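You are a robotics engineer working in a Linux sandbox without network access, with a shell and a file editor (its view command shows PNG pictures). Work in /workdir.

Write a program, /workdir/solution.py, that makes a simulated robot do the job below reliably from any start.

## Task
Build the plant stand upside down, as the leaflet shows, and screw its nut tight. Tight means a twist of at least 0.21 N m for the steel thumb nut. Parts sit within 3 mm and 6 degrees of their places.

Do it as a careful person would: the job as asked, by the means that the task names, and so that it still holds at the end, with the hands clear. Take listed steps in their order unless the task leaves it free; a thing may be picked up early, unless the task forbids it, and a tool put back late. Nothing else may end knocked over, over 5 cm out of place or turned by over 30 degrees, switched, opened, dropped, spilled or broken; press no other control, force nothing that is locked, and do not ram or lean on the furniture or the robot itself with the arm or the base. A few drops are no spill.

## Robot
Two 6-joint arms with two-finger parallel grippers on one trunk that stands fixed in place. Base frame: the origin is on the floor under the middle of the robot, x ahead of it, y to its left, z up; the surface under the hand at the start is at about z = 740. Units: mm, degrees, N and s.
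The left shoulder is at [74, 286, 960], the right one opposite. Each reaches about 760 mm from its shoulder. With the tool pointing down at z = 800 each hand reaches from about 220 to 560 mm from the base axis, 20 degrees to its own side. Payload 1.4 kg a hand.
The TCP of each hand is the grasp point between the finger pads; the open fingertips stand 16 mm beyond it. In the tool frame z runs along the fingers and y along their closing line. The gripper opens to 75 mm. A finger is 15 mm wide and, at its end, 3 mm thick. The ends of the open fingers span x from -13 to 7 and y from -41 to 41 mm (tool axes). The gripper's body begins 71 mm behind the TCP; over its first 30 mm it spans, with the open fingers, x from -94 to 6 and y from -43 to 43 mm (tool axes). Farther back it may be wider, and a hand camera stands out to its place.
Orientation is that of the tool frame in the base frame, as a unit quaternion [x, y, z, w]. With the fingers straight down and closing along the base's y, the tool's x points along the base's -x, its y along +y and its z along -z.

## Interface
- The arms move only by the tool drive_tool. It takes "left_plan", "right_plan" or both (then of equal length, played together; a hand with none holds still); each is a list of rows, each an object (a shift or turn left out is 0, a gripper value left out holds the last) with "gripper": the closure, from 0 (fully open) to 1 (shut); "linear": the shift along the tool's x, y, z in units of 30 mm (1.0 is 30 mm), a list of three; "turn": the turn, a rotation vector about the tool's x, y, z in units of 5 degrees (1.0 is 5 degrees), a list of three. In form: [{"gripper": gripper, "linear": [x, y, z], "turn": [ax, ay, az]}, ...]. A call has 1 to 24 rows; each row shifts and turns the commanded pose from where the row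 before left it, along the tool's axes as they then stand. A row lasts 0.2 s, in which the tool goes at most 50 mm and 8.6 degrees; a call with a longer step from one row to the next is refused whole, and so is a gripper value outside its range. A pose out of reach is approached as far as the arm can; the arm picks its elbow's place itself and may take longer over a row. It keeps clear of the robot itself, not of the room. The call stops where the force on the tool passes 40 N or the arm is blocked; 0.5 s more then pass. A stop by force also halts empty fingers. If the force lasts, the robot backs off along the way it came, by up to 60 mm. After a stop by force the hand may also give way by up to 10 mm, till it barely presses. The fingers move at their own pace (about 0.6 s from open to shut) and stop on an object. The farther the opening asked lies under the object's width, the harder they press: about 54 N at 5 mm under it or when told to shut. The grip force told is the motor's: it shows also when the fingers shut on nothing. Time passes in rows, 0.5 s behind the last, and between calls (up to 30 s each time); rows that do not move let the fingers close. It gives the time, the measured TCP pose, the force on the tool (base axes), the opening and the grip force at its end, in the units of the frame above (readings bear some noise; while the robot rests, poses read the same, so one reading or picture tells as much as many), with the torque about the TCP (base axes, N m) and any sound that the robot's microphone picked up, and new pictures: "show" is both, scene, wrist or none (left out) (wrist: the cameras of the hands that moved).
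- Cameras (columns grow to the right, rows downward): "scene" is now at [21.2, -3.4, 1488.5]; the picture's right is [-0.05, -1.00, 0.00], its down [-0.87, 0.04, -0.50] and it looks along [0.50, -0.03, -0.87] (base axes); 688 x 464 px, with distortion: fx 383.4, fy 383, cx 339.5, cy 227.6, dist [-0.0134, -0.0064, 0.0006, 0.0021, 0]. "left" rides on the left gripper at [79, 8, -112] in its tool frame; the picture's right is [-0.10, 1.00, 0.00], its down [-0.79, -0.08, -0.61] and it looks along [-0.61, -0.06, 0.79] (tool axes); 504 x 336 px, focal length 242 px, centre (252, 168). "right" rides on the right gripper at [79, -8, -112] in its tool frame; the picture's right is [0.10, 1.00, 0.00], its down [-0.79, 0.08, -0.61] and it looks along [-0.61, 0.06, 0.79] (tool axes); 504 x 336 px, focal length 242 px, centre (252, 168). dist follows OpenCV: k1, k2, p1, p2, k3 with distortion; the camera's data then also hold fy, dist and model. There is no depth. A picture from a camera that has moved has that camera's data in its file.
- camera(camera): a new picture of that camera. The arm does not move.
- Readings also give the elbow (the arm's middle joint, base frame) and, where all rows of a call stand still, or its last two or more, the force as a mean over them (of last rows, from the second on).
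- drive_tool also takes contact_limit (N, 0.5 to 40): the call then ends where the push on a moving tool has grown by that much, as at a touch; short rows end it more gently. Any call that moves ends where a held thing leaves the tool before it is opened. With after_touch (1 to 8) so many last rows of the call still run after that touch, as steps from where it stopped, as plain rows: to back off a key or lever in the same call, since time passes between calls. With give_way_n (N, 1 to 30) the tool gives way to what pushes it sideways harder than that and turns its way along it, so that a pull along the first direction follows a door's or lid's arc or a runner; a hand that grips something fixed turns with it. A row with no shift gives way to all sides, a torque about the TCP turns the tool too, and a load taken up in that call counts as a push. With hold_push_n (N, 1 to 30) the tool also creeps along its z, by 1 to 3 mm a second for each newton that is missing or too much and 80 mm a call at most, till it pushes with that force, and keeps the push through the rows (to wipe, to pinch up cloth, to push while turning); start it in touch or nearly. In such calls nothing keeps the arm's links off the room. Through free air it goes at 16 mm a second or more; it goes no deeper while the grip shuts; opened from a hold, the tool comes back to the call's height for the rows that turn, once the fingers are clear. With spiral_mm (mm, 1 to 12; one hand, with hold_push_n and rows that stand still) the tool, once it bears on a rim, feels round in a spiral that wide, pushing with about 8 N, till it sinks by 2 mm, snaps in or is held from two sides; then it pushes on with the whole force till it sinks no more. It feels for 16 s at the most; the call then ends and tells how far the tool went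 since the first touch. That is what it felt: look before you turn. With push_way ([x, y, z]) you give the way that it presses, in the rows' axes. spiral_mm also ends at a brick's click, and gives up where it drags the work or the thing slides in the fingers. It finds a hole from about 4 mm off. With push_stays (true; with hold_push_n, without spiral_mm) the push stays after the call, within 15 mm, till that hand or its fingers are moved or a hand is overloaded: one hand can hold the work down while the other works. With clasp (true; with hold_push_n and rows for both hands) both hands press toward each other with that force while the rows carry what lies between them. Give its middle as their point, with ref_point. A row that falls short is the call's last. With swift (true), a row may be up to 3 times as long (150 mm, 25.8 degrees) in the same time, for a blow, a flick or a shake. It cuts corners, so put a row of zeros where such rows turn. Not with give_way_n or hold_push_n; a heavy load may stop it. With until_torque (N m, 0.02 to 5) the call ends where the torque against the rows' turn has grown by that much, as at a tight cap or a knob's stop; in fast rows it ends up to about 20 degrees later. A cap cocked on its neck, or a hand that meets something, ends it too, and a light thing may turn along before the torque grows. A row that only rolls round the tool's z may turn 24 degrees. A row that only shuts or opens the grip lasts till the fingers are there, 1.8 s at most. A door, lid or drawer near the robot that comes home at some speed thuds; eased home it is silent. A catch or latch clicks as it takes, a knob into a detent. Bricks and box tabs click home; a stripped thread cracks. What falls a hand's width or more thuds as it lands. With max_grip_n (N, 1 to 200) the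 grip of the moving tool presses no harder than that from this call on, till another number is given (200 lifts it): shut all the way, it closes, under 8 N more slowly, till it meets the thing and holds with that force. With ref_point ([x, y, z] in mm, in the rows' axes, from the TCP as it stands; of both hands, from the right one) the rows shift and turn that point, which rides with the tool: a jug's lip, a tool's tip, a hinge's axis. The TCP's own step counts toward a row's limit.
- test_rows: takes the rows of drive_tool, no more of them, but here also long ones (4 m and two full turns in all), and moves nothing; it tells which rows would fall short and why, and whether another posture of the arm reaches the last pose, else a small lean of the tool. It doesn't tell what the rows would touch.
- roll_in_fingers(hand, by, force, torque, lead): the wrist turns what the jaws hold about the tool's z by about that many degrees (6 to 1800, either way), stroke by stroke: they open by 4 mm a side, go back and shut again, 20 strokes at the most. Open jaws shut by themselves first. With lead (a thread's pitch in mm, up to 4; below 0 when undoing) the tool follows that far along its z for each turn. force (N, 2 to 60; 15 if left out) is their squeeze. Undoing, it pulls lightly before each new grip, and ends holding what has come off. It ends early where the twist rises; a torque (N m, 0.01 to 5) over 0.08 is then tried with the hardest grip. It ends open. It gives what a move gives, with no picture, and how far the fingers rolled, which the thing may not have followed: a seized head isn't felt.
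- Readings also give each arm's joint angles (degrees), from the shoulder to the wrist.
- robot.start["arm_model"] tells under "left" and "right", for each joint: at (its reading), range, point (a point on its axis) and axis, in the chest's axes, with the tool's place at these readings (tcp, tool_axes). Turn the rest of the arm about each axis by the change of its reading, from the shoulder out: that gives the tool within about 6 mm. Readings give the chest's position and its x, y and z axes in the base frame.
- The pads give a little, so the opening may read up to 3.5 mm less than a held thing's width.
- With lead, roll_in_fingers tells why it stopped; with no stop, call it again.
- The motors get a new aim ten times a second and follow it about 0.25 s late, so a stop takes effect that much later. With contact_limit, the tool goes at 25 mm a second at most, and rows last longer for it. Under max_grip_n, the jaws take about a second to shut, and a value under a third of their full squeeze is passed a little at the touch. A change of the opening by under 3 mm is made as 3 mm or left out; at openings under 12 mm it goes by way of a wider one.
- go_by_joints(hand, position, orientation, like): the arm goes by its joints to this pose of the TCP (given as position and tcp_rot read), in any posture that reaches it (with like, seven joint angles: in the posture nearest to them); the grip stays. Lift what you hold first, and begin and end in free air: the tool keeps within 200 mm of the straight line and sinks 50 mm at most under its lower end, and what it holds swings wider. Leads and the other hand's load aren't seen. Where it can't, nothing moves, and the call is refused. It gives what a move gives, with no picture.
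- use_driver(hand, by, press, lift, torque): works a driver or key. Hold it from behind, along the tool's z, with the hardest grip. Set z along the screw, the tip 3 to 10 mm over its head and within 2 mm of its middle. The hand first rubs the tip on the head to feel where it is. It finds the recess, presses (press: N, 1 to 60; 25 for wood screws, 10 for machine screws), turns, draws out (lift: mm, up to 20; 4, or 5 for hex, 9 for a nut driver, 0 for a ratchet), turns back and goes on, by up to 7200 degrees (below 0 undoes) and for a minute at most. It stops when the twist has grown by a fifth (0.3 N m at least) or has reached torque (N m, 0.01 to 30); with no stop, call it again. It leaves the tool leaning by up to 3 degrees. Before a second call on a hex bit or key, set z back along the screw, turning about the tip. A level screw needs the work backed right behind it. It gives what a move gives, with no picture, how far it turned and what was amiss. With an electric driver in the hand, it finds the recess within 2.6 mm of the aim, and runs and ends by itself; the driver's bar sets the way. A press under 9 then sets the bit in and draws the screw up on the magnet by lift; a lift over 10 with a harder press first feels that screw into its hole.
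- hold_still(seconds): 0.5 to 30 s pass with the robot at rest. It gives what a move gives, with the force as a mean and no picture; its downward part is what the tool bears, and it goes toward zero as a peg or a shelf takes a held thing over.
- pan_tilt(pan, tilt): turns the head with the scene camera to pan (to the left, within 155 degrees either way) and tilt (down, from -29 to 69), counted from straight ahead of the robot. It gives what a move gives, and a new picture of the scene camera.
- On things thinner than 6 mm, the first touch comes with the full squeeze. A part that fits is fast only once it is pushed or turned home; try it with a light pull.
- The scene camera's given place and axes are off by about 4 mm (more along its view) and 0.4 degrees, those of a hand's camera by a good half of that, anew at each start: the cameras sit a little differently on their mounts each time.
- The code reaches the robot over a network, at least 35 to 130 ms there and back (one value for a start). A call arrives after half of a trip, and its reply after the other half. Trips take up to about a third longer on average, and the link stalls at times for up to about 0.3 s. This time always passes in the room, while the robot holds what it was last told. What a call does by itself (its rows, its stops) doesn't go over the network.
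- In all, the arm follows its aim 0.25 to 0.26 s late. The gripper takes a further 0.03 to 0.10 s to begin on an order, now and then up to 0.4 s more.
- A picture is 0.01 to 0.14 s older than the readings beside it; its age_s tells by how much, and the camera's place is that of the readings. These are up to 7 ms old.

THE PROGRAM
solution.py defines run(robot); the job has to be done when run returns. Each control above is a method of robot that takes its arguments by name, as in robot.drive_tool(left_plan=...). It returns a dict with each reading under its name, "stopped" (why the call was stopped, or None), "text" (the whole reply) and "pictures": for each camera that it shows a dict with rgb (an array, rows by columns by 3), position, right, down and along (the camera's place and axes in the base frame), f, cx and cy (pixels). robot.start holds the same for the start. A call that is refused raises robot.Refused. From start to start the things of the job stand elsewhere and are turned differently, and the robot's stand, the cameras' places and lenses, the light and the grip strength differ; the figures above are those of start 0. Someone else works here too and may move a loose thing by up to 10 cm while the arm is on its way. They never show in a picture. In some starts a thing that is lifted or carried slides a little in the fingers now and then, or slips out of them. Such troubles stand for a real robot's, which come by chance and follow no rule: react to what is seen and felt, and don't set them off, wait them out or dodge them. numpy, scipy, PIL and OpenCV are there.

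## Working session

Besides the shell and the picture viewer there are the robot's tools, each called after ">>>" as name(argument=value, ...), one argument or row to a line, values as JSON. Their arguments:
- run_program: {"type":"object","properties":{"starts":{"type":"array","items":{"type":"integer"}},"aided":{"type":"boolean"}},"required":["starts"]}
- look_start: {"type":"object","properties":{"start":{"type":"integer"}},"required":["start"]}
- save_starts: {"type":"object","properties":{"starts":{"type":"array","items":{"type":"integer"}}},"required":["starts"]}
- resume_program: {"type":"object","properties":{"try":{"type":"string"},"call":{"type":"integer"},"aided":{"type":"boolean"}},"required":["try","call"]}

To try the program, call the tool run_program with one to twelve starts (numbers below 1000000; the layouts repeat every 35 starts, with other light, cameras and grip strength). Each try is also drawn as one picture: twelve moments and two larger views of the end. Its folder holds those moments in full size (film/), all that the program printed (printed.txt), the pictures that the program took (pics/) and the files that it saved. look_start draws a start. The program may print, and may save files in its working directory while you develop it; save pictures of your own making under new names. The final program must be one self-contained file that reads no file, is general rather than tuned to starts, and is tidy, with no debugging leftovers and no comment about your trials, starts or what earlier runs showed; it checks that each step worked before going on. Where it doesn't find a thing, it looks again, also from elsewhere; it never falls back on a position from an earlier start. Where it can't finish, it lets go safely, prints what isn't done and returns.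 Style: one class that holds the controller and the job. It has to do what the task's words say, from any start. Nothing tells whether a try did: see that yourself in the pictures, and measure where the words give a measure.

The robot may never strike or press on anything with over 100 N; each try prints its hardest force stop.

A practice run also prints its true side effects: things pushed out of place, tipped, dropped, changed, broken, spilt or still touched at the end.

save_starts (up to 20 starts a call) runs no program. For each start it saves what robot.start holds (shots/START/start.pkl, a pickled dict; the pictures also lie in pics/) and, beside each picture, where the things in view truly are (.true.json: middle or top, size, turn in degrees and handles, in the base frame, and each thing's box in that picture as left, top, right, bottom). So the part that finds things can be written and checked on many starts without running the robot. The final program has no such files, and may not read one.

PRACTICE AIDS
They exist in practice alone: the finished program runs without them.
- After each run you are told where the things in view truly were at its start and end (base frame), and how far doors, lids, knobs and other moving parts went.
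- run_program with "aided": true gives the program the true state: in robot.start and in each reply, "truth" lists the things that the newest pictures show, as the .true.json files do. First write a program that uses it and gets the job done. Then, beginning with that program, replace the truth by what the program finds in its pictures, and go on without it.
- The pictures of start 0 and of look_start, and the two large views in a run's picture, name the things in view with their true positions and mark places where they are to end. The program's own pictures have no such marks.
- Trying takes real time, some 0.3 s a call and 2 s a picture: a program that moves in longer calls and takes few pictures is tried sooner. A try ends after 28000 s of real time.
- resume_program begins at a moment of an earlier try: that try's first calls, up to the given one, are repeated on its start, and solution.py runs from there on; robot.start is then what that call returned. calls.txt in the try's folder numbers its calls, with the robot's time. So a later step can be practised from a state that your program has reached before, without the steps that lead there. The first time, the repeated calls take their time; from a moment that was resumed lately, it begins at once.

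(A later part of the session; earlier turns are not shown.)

```bash
cd /workdir; cat p/30_vision.py p/35_colour.py p/37_grasps.py
```

```text
# ---------------------------------------------------------------- edges in pictures

def project(picture, points):
    """The pixels of points given in the camera's axes."""
    xy = points[..., :2] / np.maximum(points[..., 2:], 1e-3)
    if 'dist' in picture:
        k1, k2, p1, p2, k3 = picture['dist']
        a, b, r = xy[..., 0], xy[..., 1], np.minimum((xy ** 2).sum(-1), 2.0)
        gain = 1 + r * (k1 + r * (k2 + r * k3))
        xy = np.stack([a * gain + 2 * p1 * a * b + p2 * (r + 2 * a * a),
                       b * gain + p1 * (r + 2 * b * b) + 2 * p2 * a * b], -1)
    return xy * [picture['f'], picture.get('fy', picture['f'])] + [picture['cx'] - 0.5, picture['cy'] - 0.5]


def ray(picture, pixel):
    """The direction of a pixel in the camera's axes."""
    direction = UP.copy()
    for _ in range(6):
        direction[:2] += (pixel - project(picture, direction)) / picture['f']
    return unit(direction)


def in_picture(picture, pixels, border=2):
    rows, columns = picture['rgb'].shape[:2]
    return (pixels > border).all(-1) & (pixels < [columns - 1 - border, rows - 1 - border]).all(-1)


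def hidden(points, faces, slack=0.6):
    """Which points lie behind one of the triangles, all in the camera's axes."""
    if not len(points):
        return np.zeros(0, bool)
    seen = points[:, :2] / points[:, 2:]
    flat = faces[..., :2] / np.maximum(faces[..., 2:], 1e-3)
    faces = faces[(flat.max(1) > seen.min(0)).all(1) & (flat.min(1) < seen.max(0)).all(1)]
    sides = np.stack([np.cross(faces[:, i - 2], faces[:, i - 1]) for i in range(3)])
    volume = (sides[0] * faces[:, 0]).sum(1)
    sides = np.float32(sides[:, volume < -1e-6] / volume[volume < -1e-6, None])
    nearer = np.float32(points - slack * unit(points))
    a, b, c = (nearer @ side.T for side in sides)
    return ((a >= 0) & (b >= 0) & (c >= 0) & (a + b + c > 1)).any(1)


def outline(picture, mesh, T, screen, spacing=2.5):
    """Points on the visible edges of a mesh that stands at T before the camera, behind the triangles of screen."""
    edges, normals = apply(T, mesh['edges']), mesh['normals'] @ T[:3, :3].T
    middle, run = edges.mean(1), edges[:, 1] - edges[:, 0]
    facing = -(normals * unit(middle)[:, None]).sum(2)
    border = facing.prod(1) < 0
    crease = (normals.prod(1).sum(1) < 0.8) & (facing.max(1) > 0.12)
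    steps = np.linalg.norm(np.cross(run, middle), axis=1) / np.maximum((middle ** 2).sum(1), 3600)
    steps *= picture['f'] / spacing
    count = np.maximum(np.round(steps), 1).astype(int) * ((border | crease) & (steps > 0.05))
    edge = np.repeat(np.arange(len(edges)), count)
    share = (np.arange(len(edge)) - (np.cumsum(count) - count)[edge] + 0.5) / count[edge]
    points = edges[edge, 0] + run[edge] * share[:, None]
    keep = (points[:, 2] > 20) & in_picture(picture, project(picture, points))
    keep[keep] = ~hidden(points[keep], np.concatenate([screen, apply(T, mesh['faces'])]))
    edge, points = edge[keep], points[keep]
    pixels = project(picture, points)
    across = unit(project(picture, points + 1e-3 * run[edge]) - pixels)[:, ::-1] * [1, -1]
    outward = project(picture, points + 1e-2 * normals[edge].sum(1)) - pixels
    across *= np.where((across * outward).sum(1) < 0, -1, 1)[:, None]
    nudges = [apply(T @ motion(1e-5 * step) @ inv(T), points) for step in np.eye(6)]
    slopes = ((project(picture, np.array(nudges)) - pixels) * across).sum(2).T / 1e-5
    return {'pixels': pixels, 'across': across, 'slopes': slopes, 'border': border[edge],
            'weight': np.minimum(steps[edge] / count[edge], 1)}


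def edges_near(picture, line, reach, count):
    """The strongest edges across each point of an outline: their offsets, strengths and signs."""
    if 'smooth' not in picture:
        picture['smooth'] = cv2.GaussianBlur(np.float32(picture['rgb']), (0, 0), 0.6)
    offsets = np.arange(-reach - 1, reach + 1.01, 0.5)
    along = line['across'][:, ::-1] * [-1, 1]
    colours = 0
    for aside in (-1, 0, 1):
        at = np.float32((line['pixels'] + aside * along)[:, None] + offsets[:, None] * line['across'][:, None])
        colours += cv2.remap(picture['smooth'], at, None, cv2.INTER_CUBIC, borderMode=cv2.BORDER_REPLICATE) / 3
    change = colours[:, 2:] - colours[:, :-2]
    size = np.linalg.norm(change, axis=2)
    peaks = size[:, 1:-1] * (size[:, 1:-1] >= size[:, :-2]) * (size[:, 1:-1] > size[:, 2:])
    row, best = np.arange(len(size))[:, None], np.argsort(-peaks, 1)[:, :count]
    before, at_peak, after = size[row, best], size[row, best + 1], size[row, best + 2]
    finer = np.clip(0.25 * (before - after) / np.minimum(before - 2 * at_peak + after, -1e-6), -0.25, 0.25)
    return offsets[best + 2] + finer, peaks[row, best], np.tanh(change[row, best + 1].sum(2) / 30)


def sharpness(strength):
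    return strength ** 2 / (strength ** 2 + 64)


def coarse_step(picture, line, mean, covariance, rng, count=500):
    """The twist, within its spread, that lays the most of an outline on edges. Found by sampling."""
    slopes, weight = line['slopes'], line['weight']
    root = np.linalg.cholesky(covariance + 1e-14 * np.eye(6))
    power, axes = np.linalg.eigh((slopes @ root).T * weight @ (slopes @ root) / weight.sum())
    basis, scale = root @ axes[:, power > 0.05], np.sqrt(power[power > 0.05])
    width = np.sqrt(power.sum())
    reach = int(min(3 * width + 2 + np.abs(slopes @ mean).mean(), 26))
    offset, strength, _ = edges_near(picture, line, reach, 6)
    steps = np.arange(-reach - 8, reach + 8.01, 0.5, dtype=np.float32)
    effect, start = np.float32(slopes @ basis).T, np.float32(slopes @ mean - steps[0])
    tries = rng.normal(size=(4 * count, len(scale)))
    tries[0] = 0
    for blur in np.geomspace(np.clip(width / 3, 0.9, 3.5), 0.9, 6):
        table = (sharpness(strength)[..., None] * np.exp(-(steps - offset[..., None]) ** 2 / (2 * blur ** 2))).max(1)
        cells = np.clip(((np.float32(tries) @ effect + start) * 2 + 0.5).astype(np.int32), 0, len(steps) - 1)
        score = 0.3 * table[np.arange(len(table)), cells] @ weight - 0.5 * (tries ** 2).sum(1)
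        best = tries[np.argsort(-score)[:30]]
        jitter = rng.normal(size=(count, len(scale))) * np.minimum(blur / scale / np.sqrt(len(scale)), 0.6)
        tries = np.r_[best, best[rng.integers(30, size=count)] + jitter]
    return mean + basis @ best[0]


def fit_outline(picture, mesh, expected, covariance, screen, rng, spacing=2.5):
    """Fits a mesh to a picture, from its expected pose before the camera. None if too little of it shows.

    Gives the pose, what the picture alone tells about the twist to it (as information matrix and vector),
    the share of the outline that lies on edges, and the outline's length in points.
    """
    T, prior = expected, inv(covariance + 1e-14 * np.eye(6))
    for stage in range(4):
        line = outline(picture, mesh, T, screen, spacing)
        slopes, weight, back = line['slopes'], line['weight'], twist(inv(T) @ expected)
        if weight.sum() < 6:
            return None
        width = np.sqrt(weight @ ((slopes @ covariance) * slopes).sum(1) / weight.sum())
        if stage < 2 and width * 0.25 ** stage > 0.9:
            T = T @ motion(coarse_step(picture, line, np.zeros(6), covariance * 0.0625 ** stage, rng))
            continue
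        offsets, strengths, signs = edges_near(picture, line, 3, 3)
        rows, step = np.arange(len(weight)), np.zeros(10)
        design = np.c_[slopes, line['across'], line['border'], np.zeros(len(rows))]
        for tolerance in (1.1, 0.9, 0.7, 0.6, 0.6):
            miss = offsets - (design @ step)[:, None]
            liking = np.minimum(strengths, 40) * (strengths > 4) * np.exp(-miss ** 2 / (2 * tolerance ** 2))
            pick = liking.argmax(1)
            trust = weight * liking[rows, pick] / (liking.sum(1) + 6)
            trust *= 4 / (1 + trust.sum() / 200)
            design[:, 9] = signs[rows, pick]
            # The last four unknowns take up errors that the whole outline shares: shift, swelling and glare.
            matrix = design.T * trust @ design + np.diag(np.r_[np.zeros(6), 70, 70, 60, 40])
            vector = design.T * trust @ offsets[rows, pick]
            step = np.linalg.solve(matrix + np.pad(prior, (0, 4)), vector + np.pad(prior @ back, (0, 4)))
        T = T @ motion(step[:6])
        if np.abs(slopes @ step[:6]).max() < 0.8:
            break
    shared = matrix[:6, 6:] @ inv(matrix[6:, 6:])
    information = matrix[:6, :6] - shared @ matrix[6:, :6]
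    on_edge = (sharpness(strengths) * np.exp(-(offsets - (design @ step)[:, None]) ** 2 / 1.3)).max(1)
    return {'pose': T, 'information': information, 'vector': vector[:6] - shared @ vector[6:] - information @ back,
            'support': weight @ on_edge / weight.sum(), 'length': weight.sum(),
            'surprise': (step[:6] - back) @ prior @ (step[:6] - back)}


# ---------------------------------------------------------------- colours and resting poses

def colour_features(rgb):
    """Red over green, blue over green and brightness, as logarithms."""
    red, green, blue = np.moveaxis(np.log(np.float32(rgb) + 8), -1, 0)
    return np.stack([red - green, blue - green, green], -1)


def ramp(value, zero, one):
    return np.clip((value - zero) / (one - zero), 0, 1)


def sample(image, pixels):
    return image[np.round(pixels[..., 1]).astype(int), np.round(pixels[..., 0]).astype(int)]


def tint_map(kind, picture, board_colour, pixels_per_mm):
    """How well each pixel's colour, taken relative to the board's, suits a kind of part: 0 to 1."""
    features = colour_features(cv2.GaussianBlur(picture['rgb'], (0, 0), 0.6))
    red, blue, light = np.moveaxis(features - board_colour, -1, 0)
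    if kind in ('top', 'pillar'):
        return ramp(red - 0.12 * np.clip(-light, -0.5, 0), 0.33, 0.45) * ramp(light, -1.5, -0.9) * ramp(blue, -0.7, -0.5)
    if kind == 'leg':
        return ramp(red, 0.15, 0.27) * ramp(light, -0.2, -0.6)
    window = 2 * int(pixels_per_mm * {'cleat': 80, 'plate': 70, 'nut': 36}[kind]) + 1
    ground = colour_features(cv2.medianBlur(picture['rgb'], min(window, 151)))
    odd = ramp(np.linalg.norm((features - ground) * [1, 1, 0.22], axis=-1), 0.05, 0.13) * ramp(red, 0.03, 0.09)
    if kind == 'cleat':
        return odd * ramp(red, 0.42, 0.32) * ramp(light, -0.1, 0.3) * ramp(blue, -0.45, -0.3)
    if kind == 'plate':
        return odd * np.maximum(ramp(blue + 0.8 * red, 0.05, -0.1), 0.75 * ramp(light, 0.3, 0.55))
    return odd * ramp(red, 0.34, 0.26) * ramp(blue, -0.22, -0.12)


def cover(picture, solids):
    """A mask of the pixels that solids, given in the camera's axes, cover."""
    image = np.zeros(picture['rgb'].shape[:2], np.uint8)
    for solid in solids:
        points = corners(solid).reshape(-1, 3)
        points = points[points[:, 2] > 15]
        if len(points) > 2:
            hull = cv2.convexHull(np.int32(np.clip(project(picture, points), -3000, 3000) * 16))
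            cv2.fillConvexPoly(image, hull, 1, shift=4)
    return image


def overlap(mask, tint, free, reach):
    """Slides a silhouette by up to reach pixels to where it holds the most tint and has the least around it."""
    u, v, width, height = cv2.boundingRect(mask)
    if min(width, height) < 3:
        return 0, np.zeros(2)
    band = max(min(width, height) // 7, 2)
    inside = np.float32(np.pad(mask[v:v + height, u:u + width], band))
    around = cv2.dilate(inside, np.ones((2 * band + 1, 2 * band + 1))) - inside
    tint, free = (np.float32(np.pad(image, band + reach)[v:v + height + 2 * (band + reach),
                                                         u:u + width + 2 * (band + reach)]) for image in (tint, free))

    def mean(template):
        shown = cv2.matchTemplate(free, template, cv2.TM_CCORR)
        return cv2.matchTemplate(tint, template, cv2.TM_CCORR) / np.maximum(shown, 0.6 * template.sum())

    score = mean(inside) - mean(around)
    row, column = np.unravel_index(score.argmax(), score.shape)
    return score[row, column], np.array([column, row]) - reach


def halved(picture):
    """A picture at half its size."""
    small = {key: picture[key] / 2 for key in ('f', 'fy', 'cx', 'cy') if key in picture}
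    return {**small, 'rgb': cv2.resize(picture['rgb'], None, fx=0.5, fy=0.5, interpolation=cv2.INTER_AREA)}


# How each part can rest: its pose on a flat surface, and the turn after which its silhouette repeats.
RESTS = {
    'top': [(np.eye(4), 0)],
    'cleat': [(np.eye(4), 180), (shift(0, 9, 22) @ rx(90), 180)],
    'pillar': [(np.eye(4), 0), (shift(-70, 0, 18.6) @ ry(86.3), 360), (shift(z=127) @ rx(180), 0)],
    'leg': [(shift(-35, 45, 7) @ rx(90), 360), (shift(-35, -45, 7) @ rx(-90), 360)],
    'plate': [(np.eye(4), 0), (shift(z=12) @ rx(180), 0)],
    'nut': [(np.eye(4), 0), (shift(-8.5, 0, 14.85) @ ry(90), 180)],
}
# The turn about its own axis after which a part with a round silhouette looks the same again.
SPIN = {'top': 180, 'pillar': 90}
MIDDLE = {kind: points.mean(0) for kind, points in SKIN.items()}


def supported(kind, local, eye):
    """The ways a part seen from eye at this pose on the board's plane may lie: on the board, beside it or across
    its edge. Each comes with the spread of its height and tilt."""
    middle = apply(local, MIDDLE[kind])
    axis = np.argmax(np.abs(middle[:2]) - [160, 400])
    outward = np.eye(3)[axis] * np.sign(middle[axis])
    edge, lower = outward * (160, 400)[axis], shift(z=-BOARD_THICKNESS)
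    points = apply(local, SKIN[kind])
    foot = (points[points[:, 2] < BOARD_THICKNESS] - edge) @ outward
    lean = np.arcsin(BOARD_THICKNESS / max(foot.max(), 18))
    tipped = shift(*edge) @ motion(np.r_[0, 0, 0, np.cross(UP, outward) * lean]) @ shift(*-edge)
    ways = []
    for change in (np.eye(4), lower, tipped):
        now = apply(change, middle)
        sight = eye + (middle - eye) * (now[2] - eye[2]) / (middle[2] - eye[2])
        beyond, moved = (sight - edge) @ outward, foot + (sight - middle) @ outward
        if change is lower:
            possible = moved.min() > -7
        elif change is tipped:
            possible = beyond > -7 and moved.min() < 4
        else:
            possible = beyond < 7
        if possible:
            ways.append((shift(*(sight - now)) @ change @ local, change is tipped))
    unsure = len(ways) > 1 or tilt(local) > 20
    return [(pose, 5 if unsure or leans else 0.3, np.degrees(lean) / 3 if leans else 3 if unsure else 0.25)
            for pose, leans in ways]


# ---------------------------------------------------------------- grasps and seats

def pinch(x, lowest, bearing, lean):
    """Tool poses on a part: the pads' ends are centred over x, the lowest corner of a fingertip is at a height,
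    and the fingers lean toward a bearing, with the camera behind them."""
    angle = np.radians(lean)
    drop = 6 * np.cos(angle) + np.maximum(7 * np.sin(angle), -9 * np.sin(angle))
    return shift(x, 0, lowest + drop) @ rz(bearing) @ ry(-lean) @ DOWN @ shift(z=-10)


def grasps_of(kind):
    """The ways to hold a kind of part: tool poses in its frame, the widths held, and what each way costs."""
    around = np.arange(0, 360, 15)
    if kind == 'top':
        bearing, lean = grid(around, np.arange(0, 51, 10))
        return pinch(0, 150, bearing, lean), np.full(len(lean), 7.6), lean / 60
    if kind == 'cleat':
        x, bearing, lean = grid(np.arange(-54, 55, 6), [0, 180], np.arange(-30, 46, 5))
        return pinch(x, 3, bearing, lean), np.full(len(x), 44), np.abs(x) / 25 + np.abs(lean) / 60
    if kind == 'pillar':
        bearing, lean = grid(np.arange(0, 360, 45), np.arange(0, 111, 5))
        tools = shift(z=101) @ rz(bearing) @ ry(-lean) @ DOWN @ shift(3, 0, -4)
        return tools, np.where(bearing % 90, 51, 48), np.abs(lean - 35) / 50
    if kind == 'leg':
        x, lowest, lean = grid([20, 24, 28], [14, 17, 20], [10, 14, 18, 22, 26, 30])
        return pinch(x, lowest, 0, lean), np.full(len(x), 14), (lowest - 14) / 12 + np.abs(lean - 18) / 20
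    bearing, lean = grid(around, np.arange(0, 46, 5))
    if kind == 'plate':
        return pinch(0, 4, bearing, lean), np.full(len(lean), 20.9), lean / 25
    return pinch(0, 3, bearing, lean), np.full(len(lean), 29.7), lean / 30


GRASPS = {kind: grasps_of(kind) for kind in RESTS}
ROUND = ('top', 'plate', 'nut')

# Where each part belongs: on which part, in which poses, and how far above these it first meets the stand.
SEATS = {
    'cleat': ('top', shift(z=15.8) @ rz(np.array([0, 180])), ROD_TIP - 15.8),
    'pillar': ('top', shift(z=17.9) @ rz(np.arange(0, 360, 90)), ROD_TIP - 17.9),
    'leg': ('pillar', rz(np.arange(0, 360, 90)) @ shift(25.5, 0, 87.2), 39.8),
    'plate': ('top', shift(z=144.9) @ rz(np.arange(0, 360, 15)), ROD_TIP - 144.9),
    'nut': ('top', shift(z=156.9) @ rz(np.arange(0, 360, 15)), ROD_TIP - 156.9),
}


def backed_off(tools, mm):
    """Tool poses drawn back from a grasp, half along the fingers and half upward."""
    return shift(*np.moveaxis(mm * unit(UP - tools[..., :3, 2]), -1, 0)) @ tools


def opening_for(kind, width):
    return min(width + (20 if kind == 'leg' else 26), FULL_OPENING)


GATES = {'cleat': [13.2], 'pillar': [ROD_TIP - 17.9, 16], 'leg': [39.8], 'plate': [ROD_TIP - 144.9],
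         'nut': [ROD_TIP - 156.9]}
WATCHED = {'cleat': [(48, 0, 18), (-48, 0, 18), (0, 0, 18)], 'pillar': [(0, 0, 0), (0, 0, 25), (0, 0, -10)],
           'leg': [(-6, 0, 0), (-6, 0, 30), (-24, 0, 0), (30, 0, 15)], 'plate': [(0, 0, 0), (0, 0, -20)],
           'nut': [(0, 0, 0), (0, 0, -10)]}
EASY = {'cleat': 3.0, 'pillar': 1.3, 'leg': 1.0, 'plate': 1.6, 'nut': 1.2}


def level(T):
    return shift(T[0, 3], T[1, 3]) @ rz(heading(T))
```

```bash
cd /workdir; cat p/40_state.py p/50_seeing.py
```

```text
# ---------------------------------------------------------------- the robot at work

# What the readings may be off by: joint offsets, sag, play and wander in degrees; bases and mounts as twists.
ARM_ERRORS = {
    'offset': np.diag(np.square([1, 1.5, 1.5, 3, 3, 3])),
    'sag': np.diag(np.square([0, 1, 1, 1, 0, 0])),
    'play': np.diag(np.square([0.03, 0, 0, 0, 0.05, 0.05])),
    'wander': np.diag(np.square([0.07, 0.05, 0.07, 0.12, 0.12, 0.12])),
    'base': spread(8, 0.8),
    'mount': spread((1.5, 1.5, 3), 0.25),
}
BOARD_HEIGHT = 752.0


class StandBuilder:
    """Knows where the hands and the parts are, moves the arms, and builds the stand."""

    def __init__(self, robot):
        self.robot = robot
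        self.reply = robot.start
        self.rng = np.random.default_rng(0)
        priors = {(hand, error): prior for hand in SIDE for error, prior in ARM_ERRORS.items()}
        priors['scene', 'mount'] = spread((3, 3, 6), 0.4)
        priors.update({name: np.zeros((6, 6)) for name in ['board', *HOLDERS, *PARTS]})
        self.slot = {key: slice(6 * i, 6 * i + 6) for i, key in enumerate(priors)}
        self.errors = np.zeros(6 * len(priors))
        self.covariance = np.zeros((len(self.errors), len(self.errors)))
        for key, prior in priors.items():
            self.covariance[self.slot[key], self.slot[key]] = prior
        self.parent, self.local = {}, {}
        self.seen, self.missed = set(), set()
        self.board_colour = {}
        self.head = camera_reading(robot.start['pictures']['scene'])
        self.aim = {hand: tool_reading(self.reply, hand) for hand in SIDE}
        self.joints = {hand: joints_for(hand, self.aim[hand]) for hand in SIDE}
        self.wanted = dict(self.joints)
        self.slack = {hand: np.zeros(6) for hand in SIDE}
        self.way = {hand: np.zeros(6) for hand in SIDE}
        self.trim = {hand: np.zeros(6) for hand in SIDE}
        self.closure = {hand: 0.0 for hand in SIDE}
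        self.width = {hand: 0.0 for hand in SIDE}
        self.finger_looks = {hand: 0 for hand in SIDE}
        self.fitted = []

    # ------------------------------------------------------------ where things are

    def error(self, owner, what):
        return self.errors[self.slot[owner, what]]

    def base(self, hand):
        """Carries the arm's frames from where its joints put them to where they truly are."""
        return shoulder(hand) @ motion(self.error(hand, 'base')) @ inv(shoulder(hand))

    def joint_error(self, hand, q):
        return self.error(hand, 'offset') + self.error(hand, 'wander') + self.error(hand, 'sag') * levers(hand, q)

    def true_joints(self, hand):
        q = self.joints[hand]
        return q + self.joint_error(hand, q) - (JOINT_PLAY + self.error(hand, 'play')) * self.slack[hand]

    def joints_to(self, hand, T):
        """The joint readings at which the tool truly stands at T."""
        q = joints_for(hand, inv(self.base(hand)) @ T)
        return q - self.joint_error(hand, q - self.joint_error(hand, q))

    def pose(self, name):
        """The true pose of a hand's tool or of a thing."""
        if name in SIDE:
            return self.base(name) @ links(name, self.true_joints(name))[6]
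        return np.eye(4) if name is None else self.pose(self.parent[name]) @ self.local[name]

    def eye(self, camera):
        """The true pose of a camera."""
        read = self.pose(camera) @ MOUNT[camera] if camera in SIDE else self.head
        return read @ motion(self.error(camera, 'mount'))

    def slopes(self, name):
        """How the filter's unknowns move a hand or a thing, as a twist in base axes."""
        result = np.zeros((6, len(self.errors)))
        if name in SIDE:
            joint = adjoint(self.base(name)) @ screws(name, self.true_joints(name))
            for what, part in (('offset', joint), ('wander', joint), ('play', -joint * self.slack[name]),
                               ('sag', joint * levers(name, self.joints[name])), ('base', adjoint(shoulder(name)))):
                result[:, self.slot[name, what]] = part
        elif name is not None:
            result = self.slopes(self.parent[name])
            result[:, self.slot[name]] += adjoint(self.pose(name))
        return result

    def eye_slopes(self, camera):
        result = self.slopes(camera if camera in SIDE else None)
        result[:, self.slot[camera, 'mount']] += adjoint(self.eye(camera))
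        return result

    def relative_slopes(self, name, other_slopes):
        return adjoint(inv(self.pose(name))) @ (self.slopes(name) - other_slopes)

    def fuse(self, slopes, information, vector):
        """Takes in a measurement of the twist slopes @ unknowns."""
        shared = self.covariance @ slopes.T
        gain = shared @ inv(np.eye(6) + information @ slopes @ shared)
        step = gain @ vector
        self.covariance -= gain @ information @ shared.T
        self.covariance = (self.covariance + self.covariance.T) / 2
        for name in self.local:
            self.local[name] = self.local[name] @ motion(step[self.slot[name]])
            step[self.slot[name]] = 0
        self.errors += step

    def put(self, name, parent, local, covariance):
        """Starts anew with a thing at a pose on its parent. The covariance is along the parent's axes."""
        self.parent[name], self.local[name] = parent, local
        at = self.slot[name]
        self.covariance[at, :] = self.covariance[:, at] = 0
        self.covariance[at, at] = turned(local, covariance)
        self.missed.discard(name)

    def attach(self, name, parent):
        """Lets a thing ride with another parent from where it is now."""
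        change = np.eye(len(self.errors))
        change[self.slot[name]] = self.relative_slopes(name, self.slopes(parent))
        self.covariance = change @ self.covariance @ change.T
        self.local[name] = inv(self.pose(parent)) @ self.pose(name)
        self.parent[name] = parent

    def loosen(self, name, mm, degrees, about=None):
        """Allows for a thing having moved by this much, along and about the axes of a pose (upright at itself)."""
        T = self.pose(name)
        carry = adjoint(inv(T) @ (shift(*apply(T, UP * 0)) if about is None else about))
        self.covariance[self.slot[name], self.slot[name]] += carry @ spread(mm, degrees) @ carry.T

    def constrain(self, name, other, wanted, mm, degrees):
        """Takes in that a thing or a tool stands at a pose on another, within a spread along its own axes."""
        information = inv(spread(mm, degrees))
        miss = twist(inv(self.pose(name)) @ self.pose(other) @ wanted)
        self.fuse(self.relative_slopes(name, self.slopes(other)), information, information @ miss)

    def riders(self, carrier):
        """A hand or a thing, followed by all that rides on it."""
        return [carrier] + [rider for name in self.parent if self.parent[name] == carrier for rider in self.riders(name)]

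    def held(self, hand):
        return next((name for name in self.parent if self.parent[name] == hand), None)

    def opening(self, hand):
        return self.reply[hand + '_finger_gap']

    def solids(self, names):
        return [solid for name in names for solid in moved_solids(self.pose(name), SOLIDS[kind_of(name)])]

    def arm_solids(self, hand):
        """An arm with its hand, without the fingers."""
        frames = self.base(hand) @ np.array(links(hand, self.true_joints(hand)))
        solids = [moved_solids(frames[i], [solid])[0] for i, solid in ARM_SOLIDS.items()]
        return solids + moved_solids(frames[6], [PALM, MOTOR, STALK, lens_solid(hand)])

    # ------------------------------------------------------------ seeing

    def snap(self, camera):
        return self.note(camera, self.robot.camera(camera=camera)['pictures'][camera])

    def note(self, camera, picture):
        """Takes over the readings that come with a picture."""
        if camera in SIDE:
            self.joints[camera] = joints_for(camera, camera_reading(picture) @ inv(MOUNT[camera]))
        else:
            self.head = camera_reading(picture)
        return {**picture, 'camera': camera}

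    def robot_faces(self, camera):
        """The triangles of the robot that can stand in a camera's way."""
        faces = [] if camera in SIDE else [faces_of(TRUNK[:1])]
        for hand in SIDE:
            faces.append(apply(self.pose(hand), fingers_mesh(self.opening(hand), FINGER_BULK)['faces']))
            faces.append(faces_of(moved_solids(self.pose(hand), [PALM]) if hand == camera else self.arm_solids(hand)))
        return np.concatenate(faces)

    def screen(self, picture, leave_out):
        """The triangles of everything but some things, in a camera's axes."""
        if 'robot' not in picture:
            picture['robot'] = apply(inv(self.eye(picture['camera'])), self.robot_faces(picture['camera']))
        view = inv(self.eye(picture['camera']))
        faces = np.concatenate([picture['robot']] + [apply(view @ self.pose(other), MESH[kind_of(other)]['faces'])
                                                     for other in self.local if other not in [*leave_out, 'board']])
        return faces[faces[..., 2].min(1) > 5]

    def fit(self, picture, name):
        """Fits a thing's outline near where it is expected."""
        slopes = self.relative_slopes(name, self.eye_slopes(picture['camera']))
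        return fit_outline(picture, MESH[kind_of(name)], inv(self.eye(picture['camera'])) @ self.pose(name),
                           slopes @ self.covariance @ slopes.T, self.screen(picture, [name]), self.rng,
                           6 if name == 'board' else 2.5)

    def measure(self, picture, name):
        """Takes in what a picture shows of a thing, or notes that it is not where it should show."""
        fit = self.fit(picture, name)
        if fit is None or fit['length'] < 12:
            return
        if fit['support'] > 0.42 and fit['surprise'] < 40:
            self.fuse(self.relative_slopes(name, self.eye_slopes(picture['camera'])), fit['information'], fit['vector'])
            self.seen.add(name)
            self.missed.discard(name)
        else:
            self.missed.add(name)

    def measure_fingers(self, picture):
        """The open fingers show how the hand's camera sits on its mount."""
        hand = picture['camera']
        mount = MOUNT[hand] @ motion(self.error(hand, 'mount'))
        slopes = np.zeros((6, len(self.errors)))
        slopes[:, self.slot[hand, 'mount']] = -adjoint(mount)
        fit = fit_outline(picture, fingers_mesh(self.opening(hand), FINGER), inv(mount),
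                          slopes @ self.covariance @ slopes.T, apply(inv(mount), faces_of([PALM])), self.rng)
        if fit and fit['support'] > 0.55:
            self.fuse(slopes, fit['information'] / 6, fit['vector'] / 6)
            self.finger_looks[hand] += 1

    def orient(self, picture):
        """Finds roughly where a hand's camera points while that is too unsure to fit things one by one."""
        camera = picture['camera']
        slopes = self.relative_slopes('board', self.eye_slopes(camera))
        covariance = slopes @ self.covariance @ slopes.T
        if np.degrees(np.sqrt(np.trace(covariance[3:, 3:]))) < 1.0:
            return True
        things = self.riders('board')
        scene = join(*[placed(inv(self.pose('board')) @ self.pose(name), MESH[kind_of(name)]) for name in things])
        view = inv(self.eye(camera))
        robot = apply(view, self.robot_faces(camera))
        fit = fit_outline(halved(picture), scene, view @ self.pose('board'), covariance,
                          robot[robot[..., 2].min(1) > 5], self.rng, 3)
        if fit is None or fit['length'] < 80 or fit['support'] < 0.45:
            return False
        self.fuse(slopes, fit['information'] / 40, fit['vector'] / 40)
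        return True

    def take_in(self, picture, leave_out=()):
        """Measures everything that a picture shows: first what is fixed, then the rest by size."""
        camera = picture['camera']
        self.seen = set()
        if camera in SIDE:
            if self.finger_looks[camera] < 3 and self.opening(camera) > 70 and not self.held(camera):
                self.measure_fingers(picture)
            if not self.orient(picture):
                return picture
        for name in ['board', *HOLDERS, *PARTS]:
            if name in self.local and name not in leave_out:
                self.measure(picture, name)
        return picture

    def look(self, camera, leave_out=()):
        return self.take_in(self.snap(camera), leave_out)

    def find_board(self, picture):
        """Finds the green board in a picture of the scene camera, by sliding its shape over a top view."""
        cell = 8
        x, y = np.meshgrid(np.arange(-500, 1100, cell), np.arange(-1100, 1100, cell), indexing='ij')
        points = apply(inv(self.eye('scene')), np.stack([x, y, np.full(x.shape, BOARD_HEIGHT)], -1))
        pixels = project(picture, points)
        shown = in_picture(picture, pixels) & (points[..., 2] > 100)
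        red = sample(colour_features(picture['rgb'])[..., 0], pixels * shown[..., None])
        green = np.float32(ramp(red - np.median(red[shown]), -0.05, -0.15) - 0.3) * shown
        u, v = np.meshgrid(*[np.arange(-60, 61) * cell] * 2, indexing='ij')
        best = (0, None)
        for yaw in np.arange(-90, 90, 1.5):
            beyond = (np.abs(apply(rz(-yaw), np.stack([u, v, 0 * u], -1))[..., :2]) - [160, 400]).max(-1)
            score = cv2.matchTemplate(green, np.float32((beyond < 0) * 2.0 - (beyond < 35)), cv2.TM_CCORR)
            i, j = np.unravel_index(score.argmax(), score.shape)
            if score[i, j] > best[0]:
                best = (score[i, j], shift(x[i + 60, j + 60], y[i + 60, j + 60], BOARD_HEIGHT) @ rz(yaw))
        if best[0] < 500:
            return False
        self.put('board', None, best[1], spread((8, 12, 1.5), (0.1, 0.1, 1.2)))
        self.seen = set()
        self.measure(picture, 'board')
        for name, local in HOLDERS.items():
            self.put(name, 'board', local, spread((2, 2, 0.2), (0.1, 0.1, 0.4)))
        for leg in LEGS:
            self.put(leg, 'rack', IN_RACK[leg], spread((0.8, 0.4, 0.5), (0.4, 0.8, 0.5)))
        return 'board' in self.seen

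    def balance(self, picture):
        """The board's colour in a picture, against which the other colours are judged."""
        x, y = grid(np.arange(-150, 151, 12), np.arange(-390, 391, 12))
        points = apply(inv(self.eye(picture['camera'])) @ self.pose('board'), np.c_[x, y, 0 * x])
        points = points[(points[:, 2] > 20) & in_picture(picture, project(picture, points))]
        points = points[~hidden(points, self.screen(picture, []))]
        if len(points) > 40 or picture['camera'] not in self.board_colour:
            colours = sample(colour_features(picture['rgb']), project(picture, points))
            greenest = colours[np.argsort(colours[:, 0])[:len(colours) * 2 // 3]]
            self.board_colour[picture['camera']] = np.median(greenest, 0) if len(greenest) else np.zeros(3)
        return self.board_colour[picture['camera']]

    def candidates(self, picture, name):
        """Resting poses on the board's plane whose silhouettes cover patches of a part's colour, the best first."""
        kind, camera = kind_of(name), picture['camera']
        eye = inv(self.pose('board')) @ self.eye(camera)
        others = [other for other in self.local if other not in [*self.riders(name), 'board', *self.missed]]
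        solids = self.solids(others) + [solid for hand in SIDE if hand != camera for solid in self.arm_solids(hand)]
        for hand in SIDE:
            solids += moved_solids(self.pose(hand), [PALM, *finger_solids(self.opening(hand))])
        free = 1 - cv2.dilate(cover(picture, moved_solids(inv(self.eye(camera)), solids)), np.ones((3, 3)))
        scale = picture['f'] / (1.15 * eye[2, 3])
        tint = np.float32(tint_map(kind, picture, self.balance(picture), scale) * free)
        size = scale * {'top': 170, 'cleat': 50, 'pillar': 45, 'leg': 30, 'plate': 55, 'nut': 26}[kind]
        patches = cv2.GaussianBlur(tint, (0, 0), size / 4)
        rows, columns = np.nonzero((patches == cv2.dilate(patches, np.ones((int(size), int(size))))) & (patches > 0.25))

        def ground(pixel, height):
            direction = eye[:3, :3] @ ray(picture, pixel)
            return eye[:3, 3] + direction * (height - eye[2, 3]) / min(direction[2], -0.01)

        spots = [np.array([u, v], float) for _, u, v in sorted(zip(-patches[rows, columns], columns, rows))]
        spots = [spot for spot in spots if -300 < ground(spot, MIDDLE[kind][2])[0] < 205
                 and abs(ground(spot, 0)[1]) < 680][:12 if kind == 'nut' else 5]
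        found = []
        for spot in spots:
            for rest, period in RESTS[kind]:
                middle = apply(rest, MIDDLE[kind])
                tries = []
                for yaw in np.arange(0, max(period, 1), 12):
                    local = shift(*ground(spot, middle[2])[:2]) @ rz(yaw) @ shift(*-middle[:2]) @ rest
                    mask = cover(picture, moved_solids(inv(eye) @ local, SOLIDS[kind]))
                    score, offset = overlap(mask, tint, free, int(size * 0.7) + 2)
                    tries.append((score, shift(*(ground(spot + offset, middle[2]) - ground(spot, middle[2]))) @ local))
                found += sorted(tries, key=lambda item: -item[0])[:2]
        found = [item for item in found if item[0] > 0.2 and apply(item[1], SKIN[kind])[:, 0].max() < 215]
        return sorted(found, key=lambda item: -item[0])[:6]

    def spun(self, picture, mesh, spins, local, screen):
        """A part with a round silhouette, turned about its own axis so that its pins or slots lie on edges."""
        view = inv(self.eye(picture['camera'])) @ self.pose('board')

        def score(spin):
            line = outline(picture, mesh, view @ local @ rz(spin), screen)
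            if not len(line['weight']):
                return 0
            offsets, strengths, _ = edges_near(picture, line, 2, 2)
            return line['weight'] @ ((sharpness(strengths) * np.exp(-offsets ** 2 / 2)).max(1) - 0.35)

        return local @ rz(max(spins, key=score))

    def find(self, picture, name):
        """Searches a whole picture for a loose part. If it shows, the part's place starts anew from there."""
        kind = kind_of(name)
        view = inv(self.eye(picture['camera'])) @ self.pose('board')
        riders = self.riders(name)
        screen = self.screen(picture, [*riders, *self.missed])
        mesh = join(MESH[kind], *[placed(inv(self.pose(name)) @ self.pose(other), MESH[kind_of(other)])
                                  for other in riders[1:]])
        period = 360 if set(riders[1:]) & set(LEGS) else SPIN.get(kind, 0)
        best = (0, None, None)
        candidates = self.candidates(picture, name)
        for region, flat in candidates:
            if region < candidates[0][0] - 0.25:
                break
            for local, height, lean in supported(kind, flat, inv(view)[:3, 3]):
                covariance = spread((4, 4, height), (lean, lean, 7))
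                fit = fit_outline(picture, mesh, view @ local, turned(local, covariance), screen, self.rng)
                if fit and period:
                    local = self.spun(picture, mesh, np.arange(0, period, 4), inv(view) @ fit['pose'], screen)
                    covariance += turned(inv(local), spread(0, (0, 0, 4)))
                    fit = fit_outline(picture, mesh, view @ local, turned(local, covariance), screen, self.rng)
                if fit and fit['length'] > 12 and fit['support'] > 0.42:
                    score = region + 1.5 * fit['support'] - 0.2 * (tilt(flat) > 20 and kind in ('cleat', 'plate', 'nut'))
                    best = max(best, (score, inv(view) @ fit['pose'], covariance), key=lambda item: item[0])
        if best[0] < 1.15:
            return False
        self.put(name, 'board', *best[1:])
        for other in riders:
            self.measure(picture, other)
        return name in self.seen
```

```bash
cd /workdir; cat p/60_moving.py p/70_planning.py
```

```text
    # ------------------------------------------------------------ moving

    def drive(self, hand, path, free=True, **limits):
        """Leads an arm through joint readings, a row each. False if it was stopped.

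        Where the arm ends in free air, what it falls short by is added to its later aims.
        """
        for first in range(0, len(path), 24):
            rows, travel = [], np.zeros(6)
            for q in path[first:first + 24]:
                travel += np.abs(q - self.wanted[hand])
                self.way[hand] = np.clip(self.way[hand] + (q - self.wanted[hand]) / 0.15, -1, 1)
                aim = links(hand, q + self.trim[hand] + self.way[hand] * (JOINT_DRAG + JOINT_PLAY))[6]
                for part in between(self.aim[hand], aim, 48, 8.4):
                    step = twist(inv(self.aim[hand]) @ part)
                    rows.append({'linear': list(step[:3] / 30), 'turn': list(np.degrees(step[3:]) / 5),
                                 'gripper': self.closure[hand]})
                    self.aim[hand] = part
                self.wanted[hand] = q
            if not self.send(hand, rows, travel, **limits):
                return False
        if free:
            short = self.wanted[hand] + self.way[hand] * JOINT_PLAY - self.joints[hand]
            self.trim[hand] = np.clip(self.trim[hand] + 0.6 * short, -2.5, 2.5)
        return True

    def send(self, hand, rows, travel, **limits):
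        """Runs rows and takes over the readings. False if the arm was stopped or fell short."""
        for first in range(0, len(rows), 24):
            self.reply = self.robot.drive_tool(**{hand + '_plan': rows[first:first + 24]}, **limits)
            halted = bool(self.reply['stopped']) or 'out of reach' in self.reply['text']
            if halted:
                break
        self.read(hand, travel)
        if halted:
            self.aim[hand], self.wanted[hand] = tool_reading(self.reply, hand), self.joints[hand]
        return not halted

    def read(self, hand, travel):
        """Follows the play in an arm's joints, and lets its unexplained errors wander, as it has moved."""
        q = joints_for(hand, tool_reading(self.reply, hand))
        moved = q - self.joints[hand]
        self.slack[hand] = np.where(travel > 1.5, self.way[hand], np.clip(self.slack[hand] + moved / 0.13, -1, 1))
        self.joints[hand] = q
        keep, at = np.exp(-0.04 - np.linalg.norm(travel) / 40), self.slot[hand, 'wander']
        self.errors[at] *= keep
        self.covariance[at, :] *= keep
        self.covariance[:, at] *= keep
        self.covariance[at, at] += (1 - keep ** 2) * ARM_ERRORS['wander']

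    def goal(self, hand):
        """Where the tool was last meant to be."""
        q = self.wanted[hand]
        return self.base(hand) @ links(hand, q + self.joint_error(hand, q))[6]

    def follow(self, hand, poses, **limits):
        return self.drive(hand, self.joints_to(hand, np.asarray(poses)), **limits)

    def line(self, hand, T, mm=12, degrees=4, **limits):
        """Moves the tool straight to a pose, by at most so much a row."""
        return self.follow(hand, between(self.goal(hand), T, mm, degrees), **limits)

    def settle(self, hand, T, tolerance, point=(0, 0, 0), tries=4):
        """Nudges the tool till a point that rides with it is within a tolerance of where it is at T."""
        for _ in range(tries):
            miss = apply(T, point) - apply(self.pose(hand), point)
            if np.linalg.norm(miss * [1, 1, 0.6]) < tolerance and angle_of(inv(T) @ self.pose(hand)) < 0.8:
                return True
            if not self.line(hand, T):
                break
        return False

    def grip(self, hand, opening, **limits):
        """Opens or shuts the fingers where the hand is. Gives the opening that they reach."""
        self.closure[hand] = float(np.clip(1 - opening / FULL_OPENING, 0, 1))
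        self.send(hand, [{'gripper': self.closure[hand]}] * 3, np.zeros(6), **limits)
        return self.opening(hand)

    # ------------------------------------------------------------ keeping clear

    def obstacles(self, hand, leave_out=(), other_arm=True):
        things = [name for name in self.local if name not in [*leave_out, *self.riders(hand)]]
        solids = self.solids(things) + moved_solids(self.pose('board'), [TABLE, LEAFLET]) + TRUNK
        other = OTHER[hand]
        if other_arm:
            solids += self.arm_solids(other) + moved_solids(self.pose(other), finger_solids(self.opening(other)))
        return solids

    def carried(self, carrier):
        """Points all over a thing, or over what a hand holds, and over all that rides on it, in its axes."""
        points = [apply(inv(self.pose(carrier)) @ self.pose(name), SKIN[kind_of(name)])
                  for name in self.riders(carrier) if name not in SIDE]
        return np.concatenate(points + [np.zeros((0, 3))])

    def clearance(self, hand, q, points, solids):
        """For each row of joint readings: how far the arm, and points that ride with its tool, are from solids."""
        frames = self.base(hand) @ np.array(links(hand, q + self.joint_error(hand, q)))
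        result = distance(apply(frames[6], points).reshape(-1, 3), solids, 40).reshape(len(q), -1).min(1)
        balls = np.concatenate([apply(frames[link], centres) for link, _, centres in ARM_BALLS], 1)
        radii = np.concatenate([[radius] * len(centres) for _, radius, centres in ARM_BALLS])
        return np.minimum(result, (distance(balls.reshape(-1, 3), solids, 90).reshape(len(q), -1) - radii).min(1))

    def doubt(self, hand):
        """How unsure the tool's place over the board is, in mm."""
        slopes = self.relative_slopes(hand, self.slopes('board'))[:3]
        return np.sqrt(np.trace(slopes @ self.covariance @ slopes.T))

    def route(self, hand, goal):
        """Joint readings from here to a goal, between which the arm and its load keep clear. None if none."""
        start, solids = self.wanted[hand], self.obstacles(hand)
        points = np.r_[hand_skin(hand, self.opening(hand)), self.carried(hand)]
        ends = np.array([start, goal])
        tools = self.base(hand) @ links(hand, ends + self.joint_error(hand, ends))[6]
        margin, at_ends = min(12 + 1.5 * self.doubt(hand), 38), self.clearance(hand, ends, points, solids)
        lifted = np.array([shift(z=up) @ T @ shift(z=-back) for T in tools
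                           for up, back in ((50, 0), (110, 0), (190, 0), (30, 50), (90, 70), (170, 90))])
        share = self.rng.uniform(size=(50, 1))
        scattered = start + (goal - start) * share + self.rng.normal([0, -18, 5, 0, 0, 0], [14, 14, 20, 22, 14, 14], (50, 6))
        stops = np.r_[self.joints_to(hand, lifted), scattered]
        stops = stops[joint_room(stops) > 3]
        nodes = np.r_[ends, stops[self.clearance(hand, stops, points, solids) > margin]]
        length = np.linalg.norm((nodes[:, None] - nodes) * [8, 8, 6, 4, 3, 2], axis=2)

        def open_between(a, b):
            q = np.linspace(nodes[a], nodes[b], int(length[a, b] / 14) + 3)
            marks = apply(links(hand, q)[6], [(0, 0, 0), (80, 0, -110)])[:, None]
            away = np.linalg.norm(marks - apply(links(hand, ends)[6], [(0, 0, 0), (80, 0, -110)]), axis=3).max(2)
            needed = np.minimum(margin, (at_ends - 1.5 + 0.12 * away).min(1))
            return all((self.clearance(hand, q[part], points, solids) > needed[part]).all()
                       for part in (slice(2, None, 4), slice(None)))

        queue, before = [(0, 0, 0, 0)], {}
        for _ in range(400):
            if not queue or 1 in before:
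                break
            _, cost, node, origin = heapq.heappop(queue)
            if node not in before and (node == 0 or open_between(origin, node)):
                before[node] = origin
                for other in set(range(len(nodes))) - set(before):
                    so_far = cost + length[node, other] + 40
                    heapq.heappush(queue, (so_far + 1.5 * length[other, 1], so_far, other, node))
        if 1 not in before:
            return None
        chain = [1]
        while chain[-1]:
            chain.append(before[chain[-1]])
        return nodes[chain[::-1]]

    def travel(self, hand, T):
        """Takes the tool to a pose through free air. False if there is no way or the arm was stopped."""
        route = self.route(hand, self.joints_to(hand, T))
        if route is None:
            return False
        path = []
        for a, b in zip(route, route[1:]):
            tools = links(hand, np.linspace(a, b, 21))[6]
            steps = inv(tools[:-1]) @ tools[1:]
            rows = 20 * max(np.linalg.norm(steps[:, :3, 3], axis=1).max() / (34 if self.held(hand) else 44),
                            angle_of(steps).max() / 7.8)
            speed = np.r_[0.4, np.ones(max(int(np.ceil(rows - 0.95)), 0)), 0.4, 0.15]
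            path += list(a + (b - a) * (np.cumsum(speed) / speed.sum())[:, None])
        return self.drive(hand, path)

    def park(self, hand):
        """Takes a hand up and aside, out of the scene camera's view of the board."""
        middle = self.pose('board')[:3, 3]
        bearing = np.clip(np.degrees(np.arctan2(middle[1], middle[0])), -50, 50) / 2 + 47 * SIDE[hand]
        T = shoulder(hand) @ rz(bearing) @ shift(270, 0, 50) @ DOWN
        return np.linalg.norm((self.pose(hand) - T)[:3, 3]) < 40 or self.travel(hand, T)

    def viewpoint(self, hand, targets, ranges, heights, cost=None):
        """A tool pose from which the hand's camera has a free view of points. None if there is none."""
        middle = targets.mean(0)
        bearing, height, reach, roll = grid(np.arange(0, 360, 15), heights, ranges, np.arange(-150, 151, 30))
        sights = shift(*middle) @ rz(bearing) @ ry(90 + height) @ shift(z=-reach)
        tools = sights @ rz(90 + roll) @ rx(-19) @ inv(MOUNT[hand])
        q = self.joints_to(hand, tools)
        costs = np.abs(q - self.wanted[hand]) @ [1, 1, 0.7, 0.5, 0.5, 0.4] / 100 + (reach - min(ranges)) / 60
        costs += ramp(joint_room(q), 18, 5) + (0 if cost is None else cost(sights[:, :3, 2]))
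        order = np.argsort(costs)
        order = order[joint_room(q[order]) > 5][:900]
        solids, points = self.obstacles(hand), np.r_[hand_skin(hand, self.opening(hand)), self.carried(hand)]
        screen = np.concatenate([apply(self.pose(name), MESH[kind_of(name)]['faces']) for name in self.local]
                                + [faces_of(TRUNK[:1] + self.arm_solids(OTHER[hand])),
                                   apply(self.pose(OTHER[hand]),
                                         fingers_mesh(self.opening(OTHER[hand]), FINGER_BULK)['faces'])])
        best = (np.inf, None)
        for first in range(0, len(order), 30):
            some = order[first:first + 30]
            if costs[some[0]] > best[0]:
                break
            for i in some[self.clearance(hand, q[some], points, solids) > min(20 + 1.5 * self.doubt(hand), 39)]:
                if costs[i] < best[0]:
                    view = inv(tools[i] @ MOUNT[hand])
                    faces = apply(view, screen)
                    covered = hidden(apply(view, targets), faces[faces[..., 2].min(1) > 5], 30).mean()
                    best = min(best, (costs[i] + 4 * covered, tools[i]), key=lambda item: item[0])
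        return best[1]

    # ------------------------------------------------------------ choosing grasps and places

    def strain(self, hand, tools):
        """What it costs to pass through the tool poses along the last axis but two: more near the joints' ends."""
        room = joint_room(self.joints_to(hand, tools)).min(-1)
        return np.where(room > 3, 3 * ramp(room, 16, 3) ** 2, np.inf)

    def cramp(self, hand, tools, opening, solids):
        """What it costs to have the hand at these poses: more near solids."""
        q = self.joints_to(hand, tools)
        points = hand_skin(hand, opening)
        if distance(apply(tools, points[points[:, 2] > -5]).reshape(-1, 3), solids, 5).min() < 0.3:
            return np.inf
        room = self.clearance(hand, q, points[points[:, 2] <= -5], solids).min()
        return 2 * ramp(room, 12, 3) ** 2 if room > 3 else np.inf

    def free_seats(self, name):
        """The poses on its parent that a part may still take."""
        _, seats, _ = SEATS[kind_of(name)]
        taken = [self.local[leg][:3, 3] for leg in LEGS if leg in self.fitted and name in LEGS]
        return np.array([seat for seat in seats if all(np.linalg.norm(seat[:3, 3] - at) > 15 for at in taken)])

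    def ways_in(self, name):
        """For each free seat: poses of a part from above the stand down to that seat."""
        parent, _, depth = SEATS[kind_of(name)]
        lifts = shift(z=np.linspace(depth + 15, 0, 4))
        return self.pose(parent) @ lifts @ self.free_seats(name)[:, None]

    def choose(self, name, ways, hands=tuple(SIDE), limit=np.inf):
        """The best way to take a part and lead it along one of several ways, each a row of its poses.

        Gives the cost, hand, grasp, width and number of the way, or None if nothing is cheaper than the limit.
        """
        kind = kind_of(name)
        riders = self.riders(name)
        best = None
        for hand in hands:
            holding = self.held(hand) == name
            grasps, widths, costs = GRASPS[kind]
            if holding:
                grasps, widths, costs = inv(self.local[name])[None], [self.opening(hand)], np.zeros(1)
            at = self.pose(name) @ grasps
            picks = np.stack([backed_off(at, 45), backed_off(at, 20), at, shift(z=50 * (kind != 'top')) @ at], 1)
            costs = costs + (0 if holding else self.strain(hand, picks))
            usable = np.flatnonzero(costs < limit)
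            tools = ways[None] @ grasps[usable, None, None]
            totals = costs[usable, None] + self.strain(hand, tools)
            if kind == 'nut' and len(usable):
                totals += self.strain(hand, (ways[:, :1] @ rz(np.array([-40, 40])))[None] @ grasps[usable, None, None]) / 2
            static = self.obstacles(hand, riders, False)
            cramps = {}
            for flat in np.argsort(totals, None)[:250]:
                i, way = np.unravel_index(flat, totals.shape)
                cost, grasp, opening = totals[i, way], usable[i], opening_for(kind, widths[usable[i]])
                if cost >= limit:
                    break
                if grasp not in cramps:
                    cramps[grasp] = 0 if holding else self.cramp(hand, picks[grasp, :3], opening,
                                                                 static + self.solids(riders))
                cost += cramps[grasp]
                if cost < limit:
                    leaving = backed_off(tools[i, way, -1:], 30)
                    cost += self.cramp(hand, np.r_[tools[i, way], leaving], widths[grasp] + 12, static)
                if cost < limit:
                    limit, best = cost, (cost, hand, grasps[grasp], widths[grasp], way)
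        return best

    def spots(self, name, cost):
        """Free places on the board for a part, each with what it costs: the cheapest first, well apart."""
        x, y = grid(np.arange(-130, 131, 10.0), np.arange(-370, 371, 10.0))
        board = self.pose('board')
        places = apply(board, np.c_[x, y, 0 * x])
        radius = np.linalg.norm((self.carried(name) - MIDDLE[kind_of(name)] * [1, 1, 0])[:, :2], axis=1).max()
        solids = self.solids(set(self.local) - {'board', *self.riders(name), *self.riders('left'), *self.riders('right')})
        room = np.min([distance(places + z * UP, solids + TRUNK, 250) for z in (3, 100, 150)], 0) - radius
        inside = np.minimum(160 - np.abs(x), 400 - np.abs(y))
        costs = cost(places) + 1.5 * ramp(room, 60, 10) ** 2 + ramp(inside, 90, 50) ** 2
        chosen = []
        for i in np.argsort(costs):
            if room[i] > 10 and inside[i] >= 55 and all(np.linalg.norm(places[i] - place) > 45 for _, place in chosen):
                chosen.append((costs[i], places[i]))
        return chosen

    def choose_stand_move(self, name, limit):
        """Where to carry the stand so that a part can be fitted at a cost under a limit. None if nowhere."""
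        local, now = self.local['top'], self.pose('top')

        def cost(places):
            reach = {hand: np.linalg.norm((places - shoulder(hand)[:3, 3])[:, :2], axis=1) for hand in SIDE}
            return (ramp(reach['right'], 400, 560) * 3) ** 2 / 2 + ramp(reach['left'], 430, 650) * 1.5 + (
                ramp(np.minimum(*reach.values()), 340, 240) * 2 + np.linalg.norm(places - now[:3, 3], axis=1) / 400)

        best = None
        stay = (cost(now[None, :3, 3])[0], now[:3, 3])
        for place_cost, place in [stay] + self.spots('top', cost)[:5]:
            for spin in sorted(np.arange(-165, 181, 15), key=abs):
                extra = 0.5 * place_cost + abs(spin) / 400
                if extra >= limit:
                    break
                target = shift(*(place - now[:3, 3])) @ now @ rz(spin)
                self.local['top'] = inv(self.pose('board')) @ target
                fitting = self.choose(name, self.ways_in(name), limit=limit - extra)
                self.local['top'] = local
                way = self.stand_way(target) if fitting else None
                if way is not None:
                    carrying = self.choose('top', way[None, ::max(len(way) // 4, 1)], limit=3 * (limit - extra - fitting[0]))
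                    if carrying:
                        limit, best = extra + fitting[0] + carrying[0] / 3, target
        return best

    def stand_way(self, target):
        """Poses of the stand on its way to a target, low over the board. None if something is in the way."""
        now = self.pose('top')
        solids = self.solids(set(self.local) - {'board', *self.riders('top'), *self.riders('left'), *self.riders('right')})
        for lift in (7, 30):
            way = shift(z=lift) @ np.r_[now[None], between(now, target, 20, 6)]
            room = distance(apply(way, self.carried('top')).reshape(-1, 3), solids + TRUNK, 10).reshape(len(way), -1).min(1)
            if room.min() > min(8, room[0] - 1):
                return way
        return None
```

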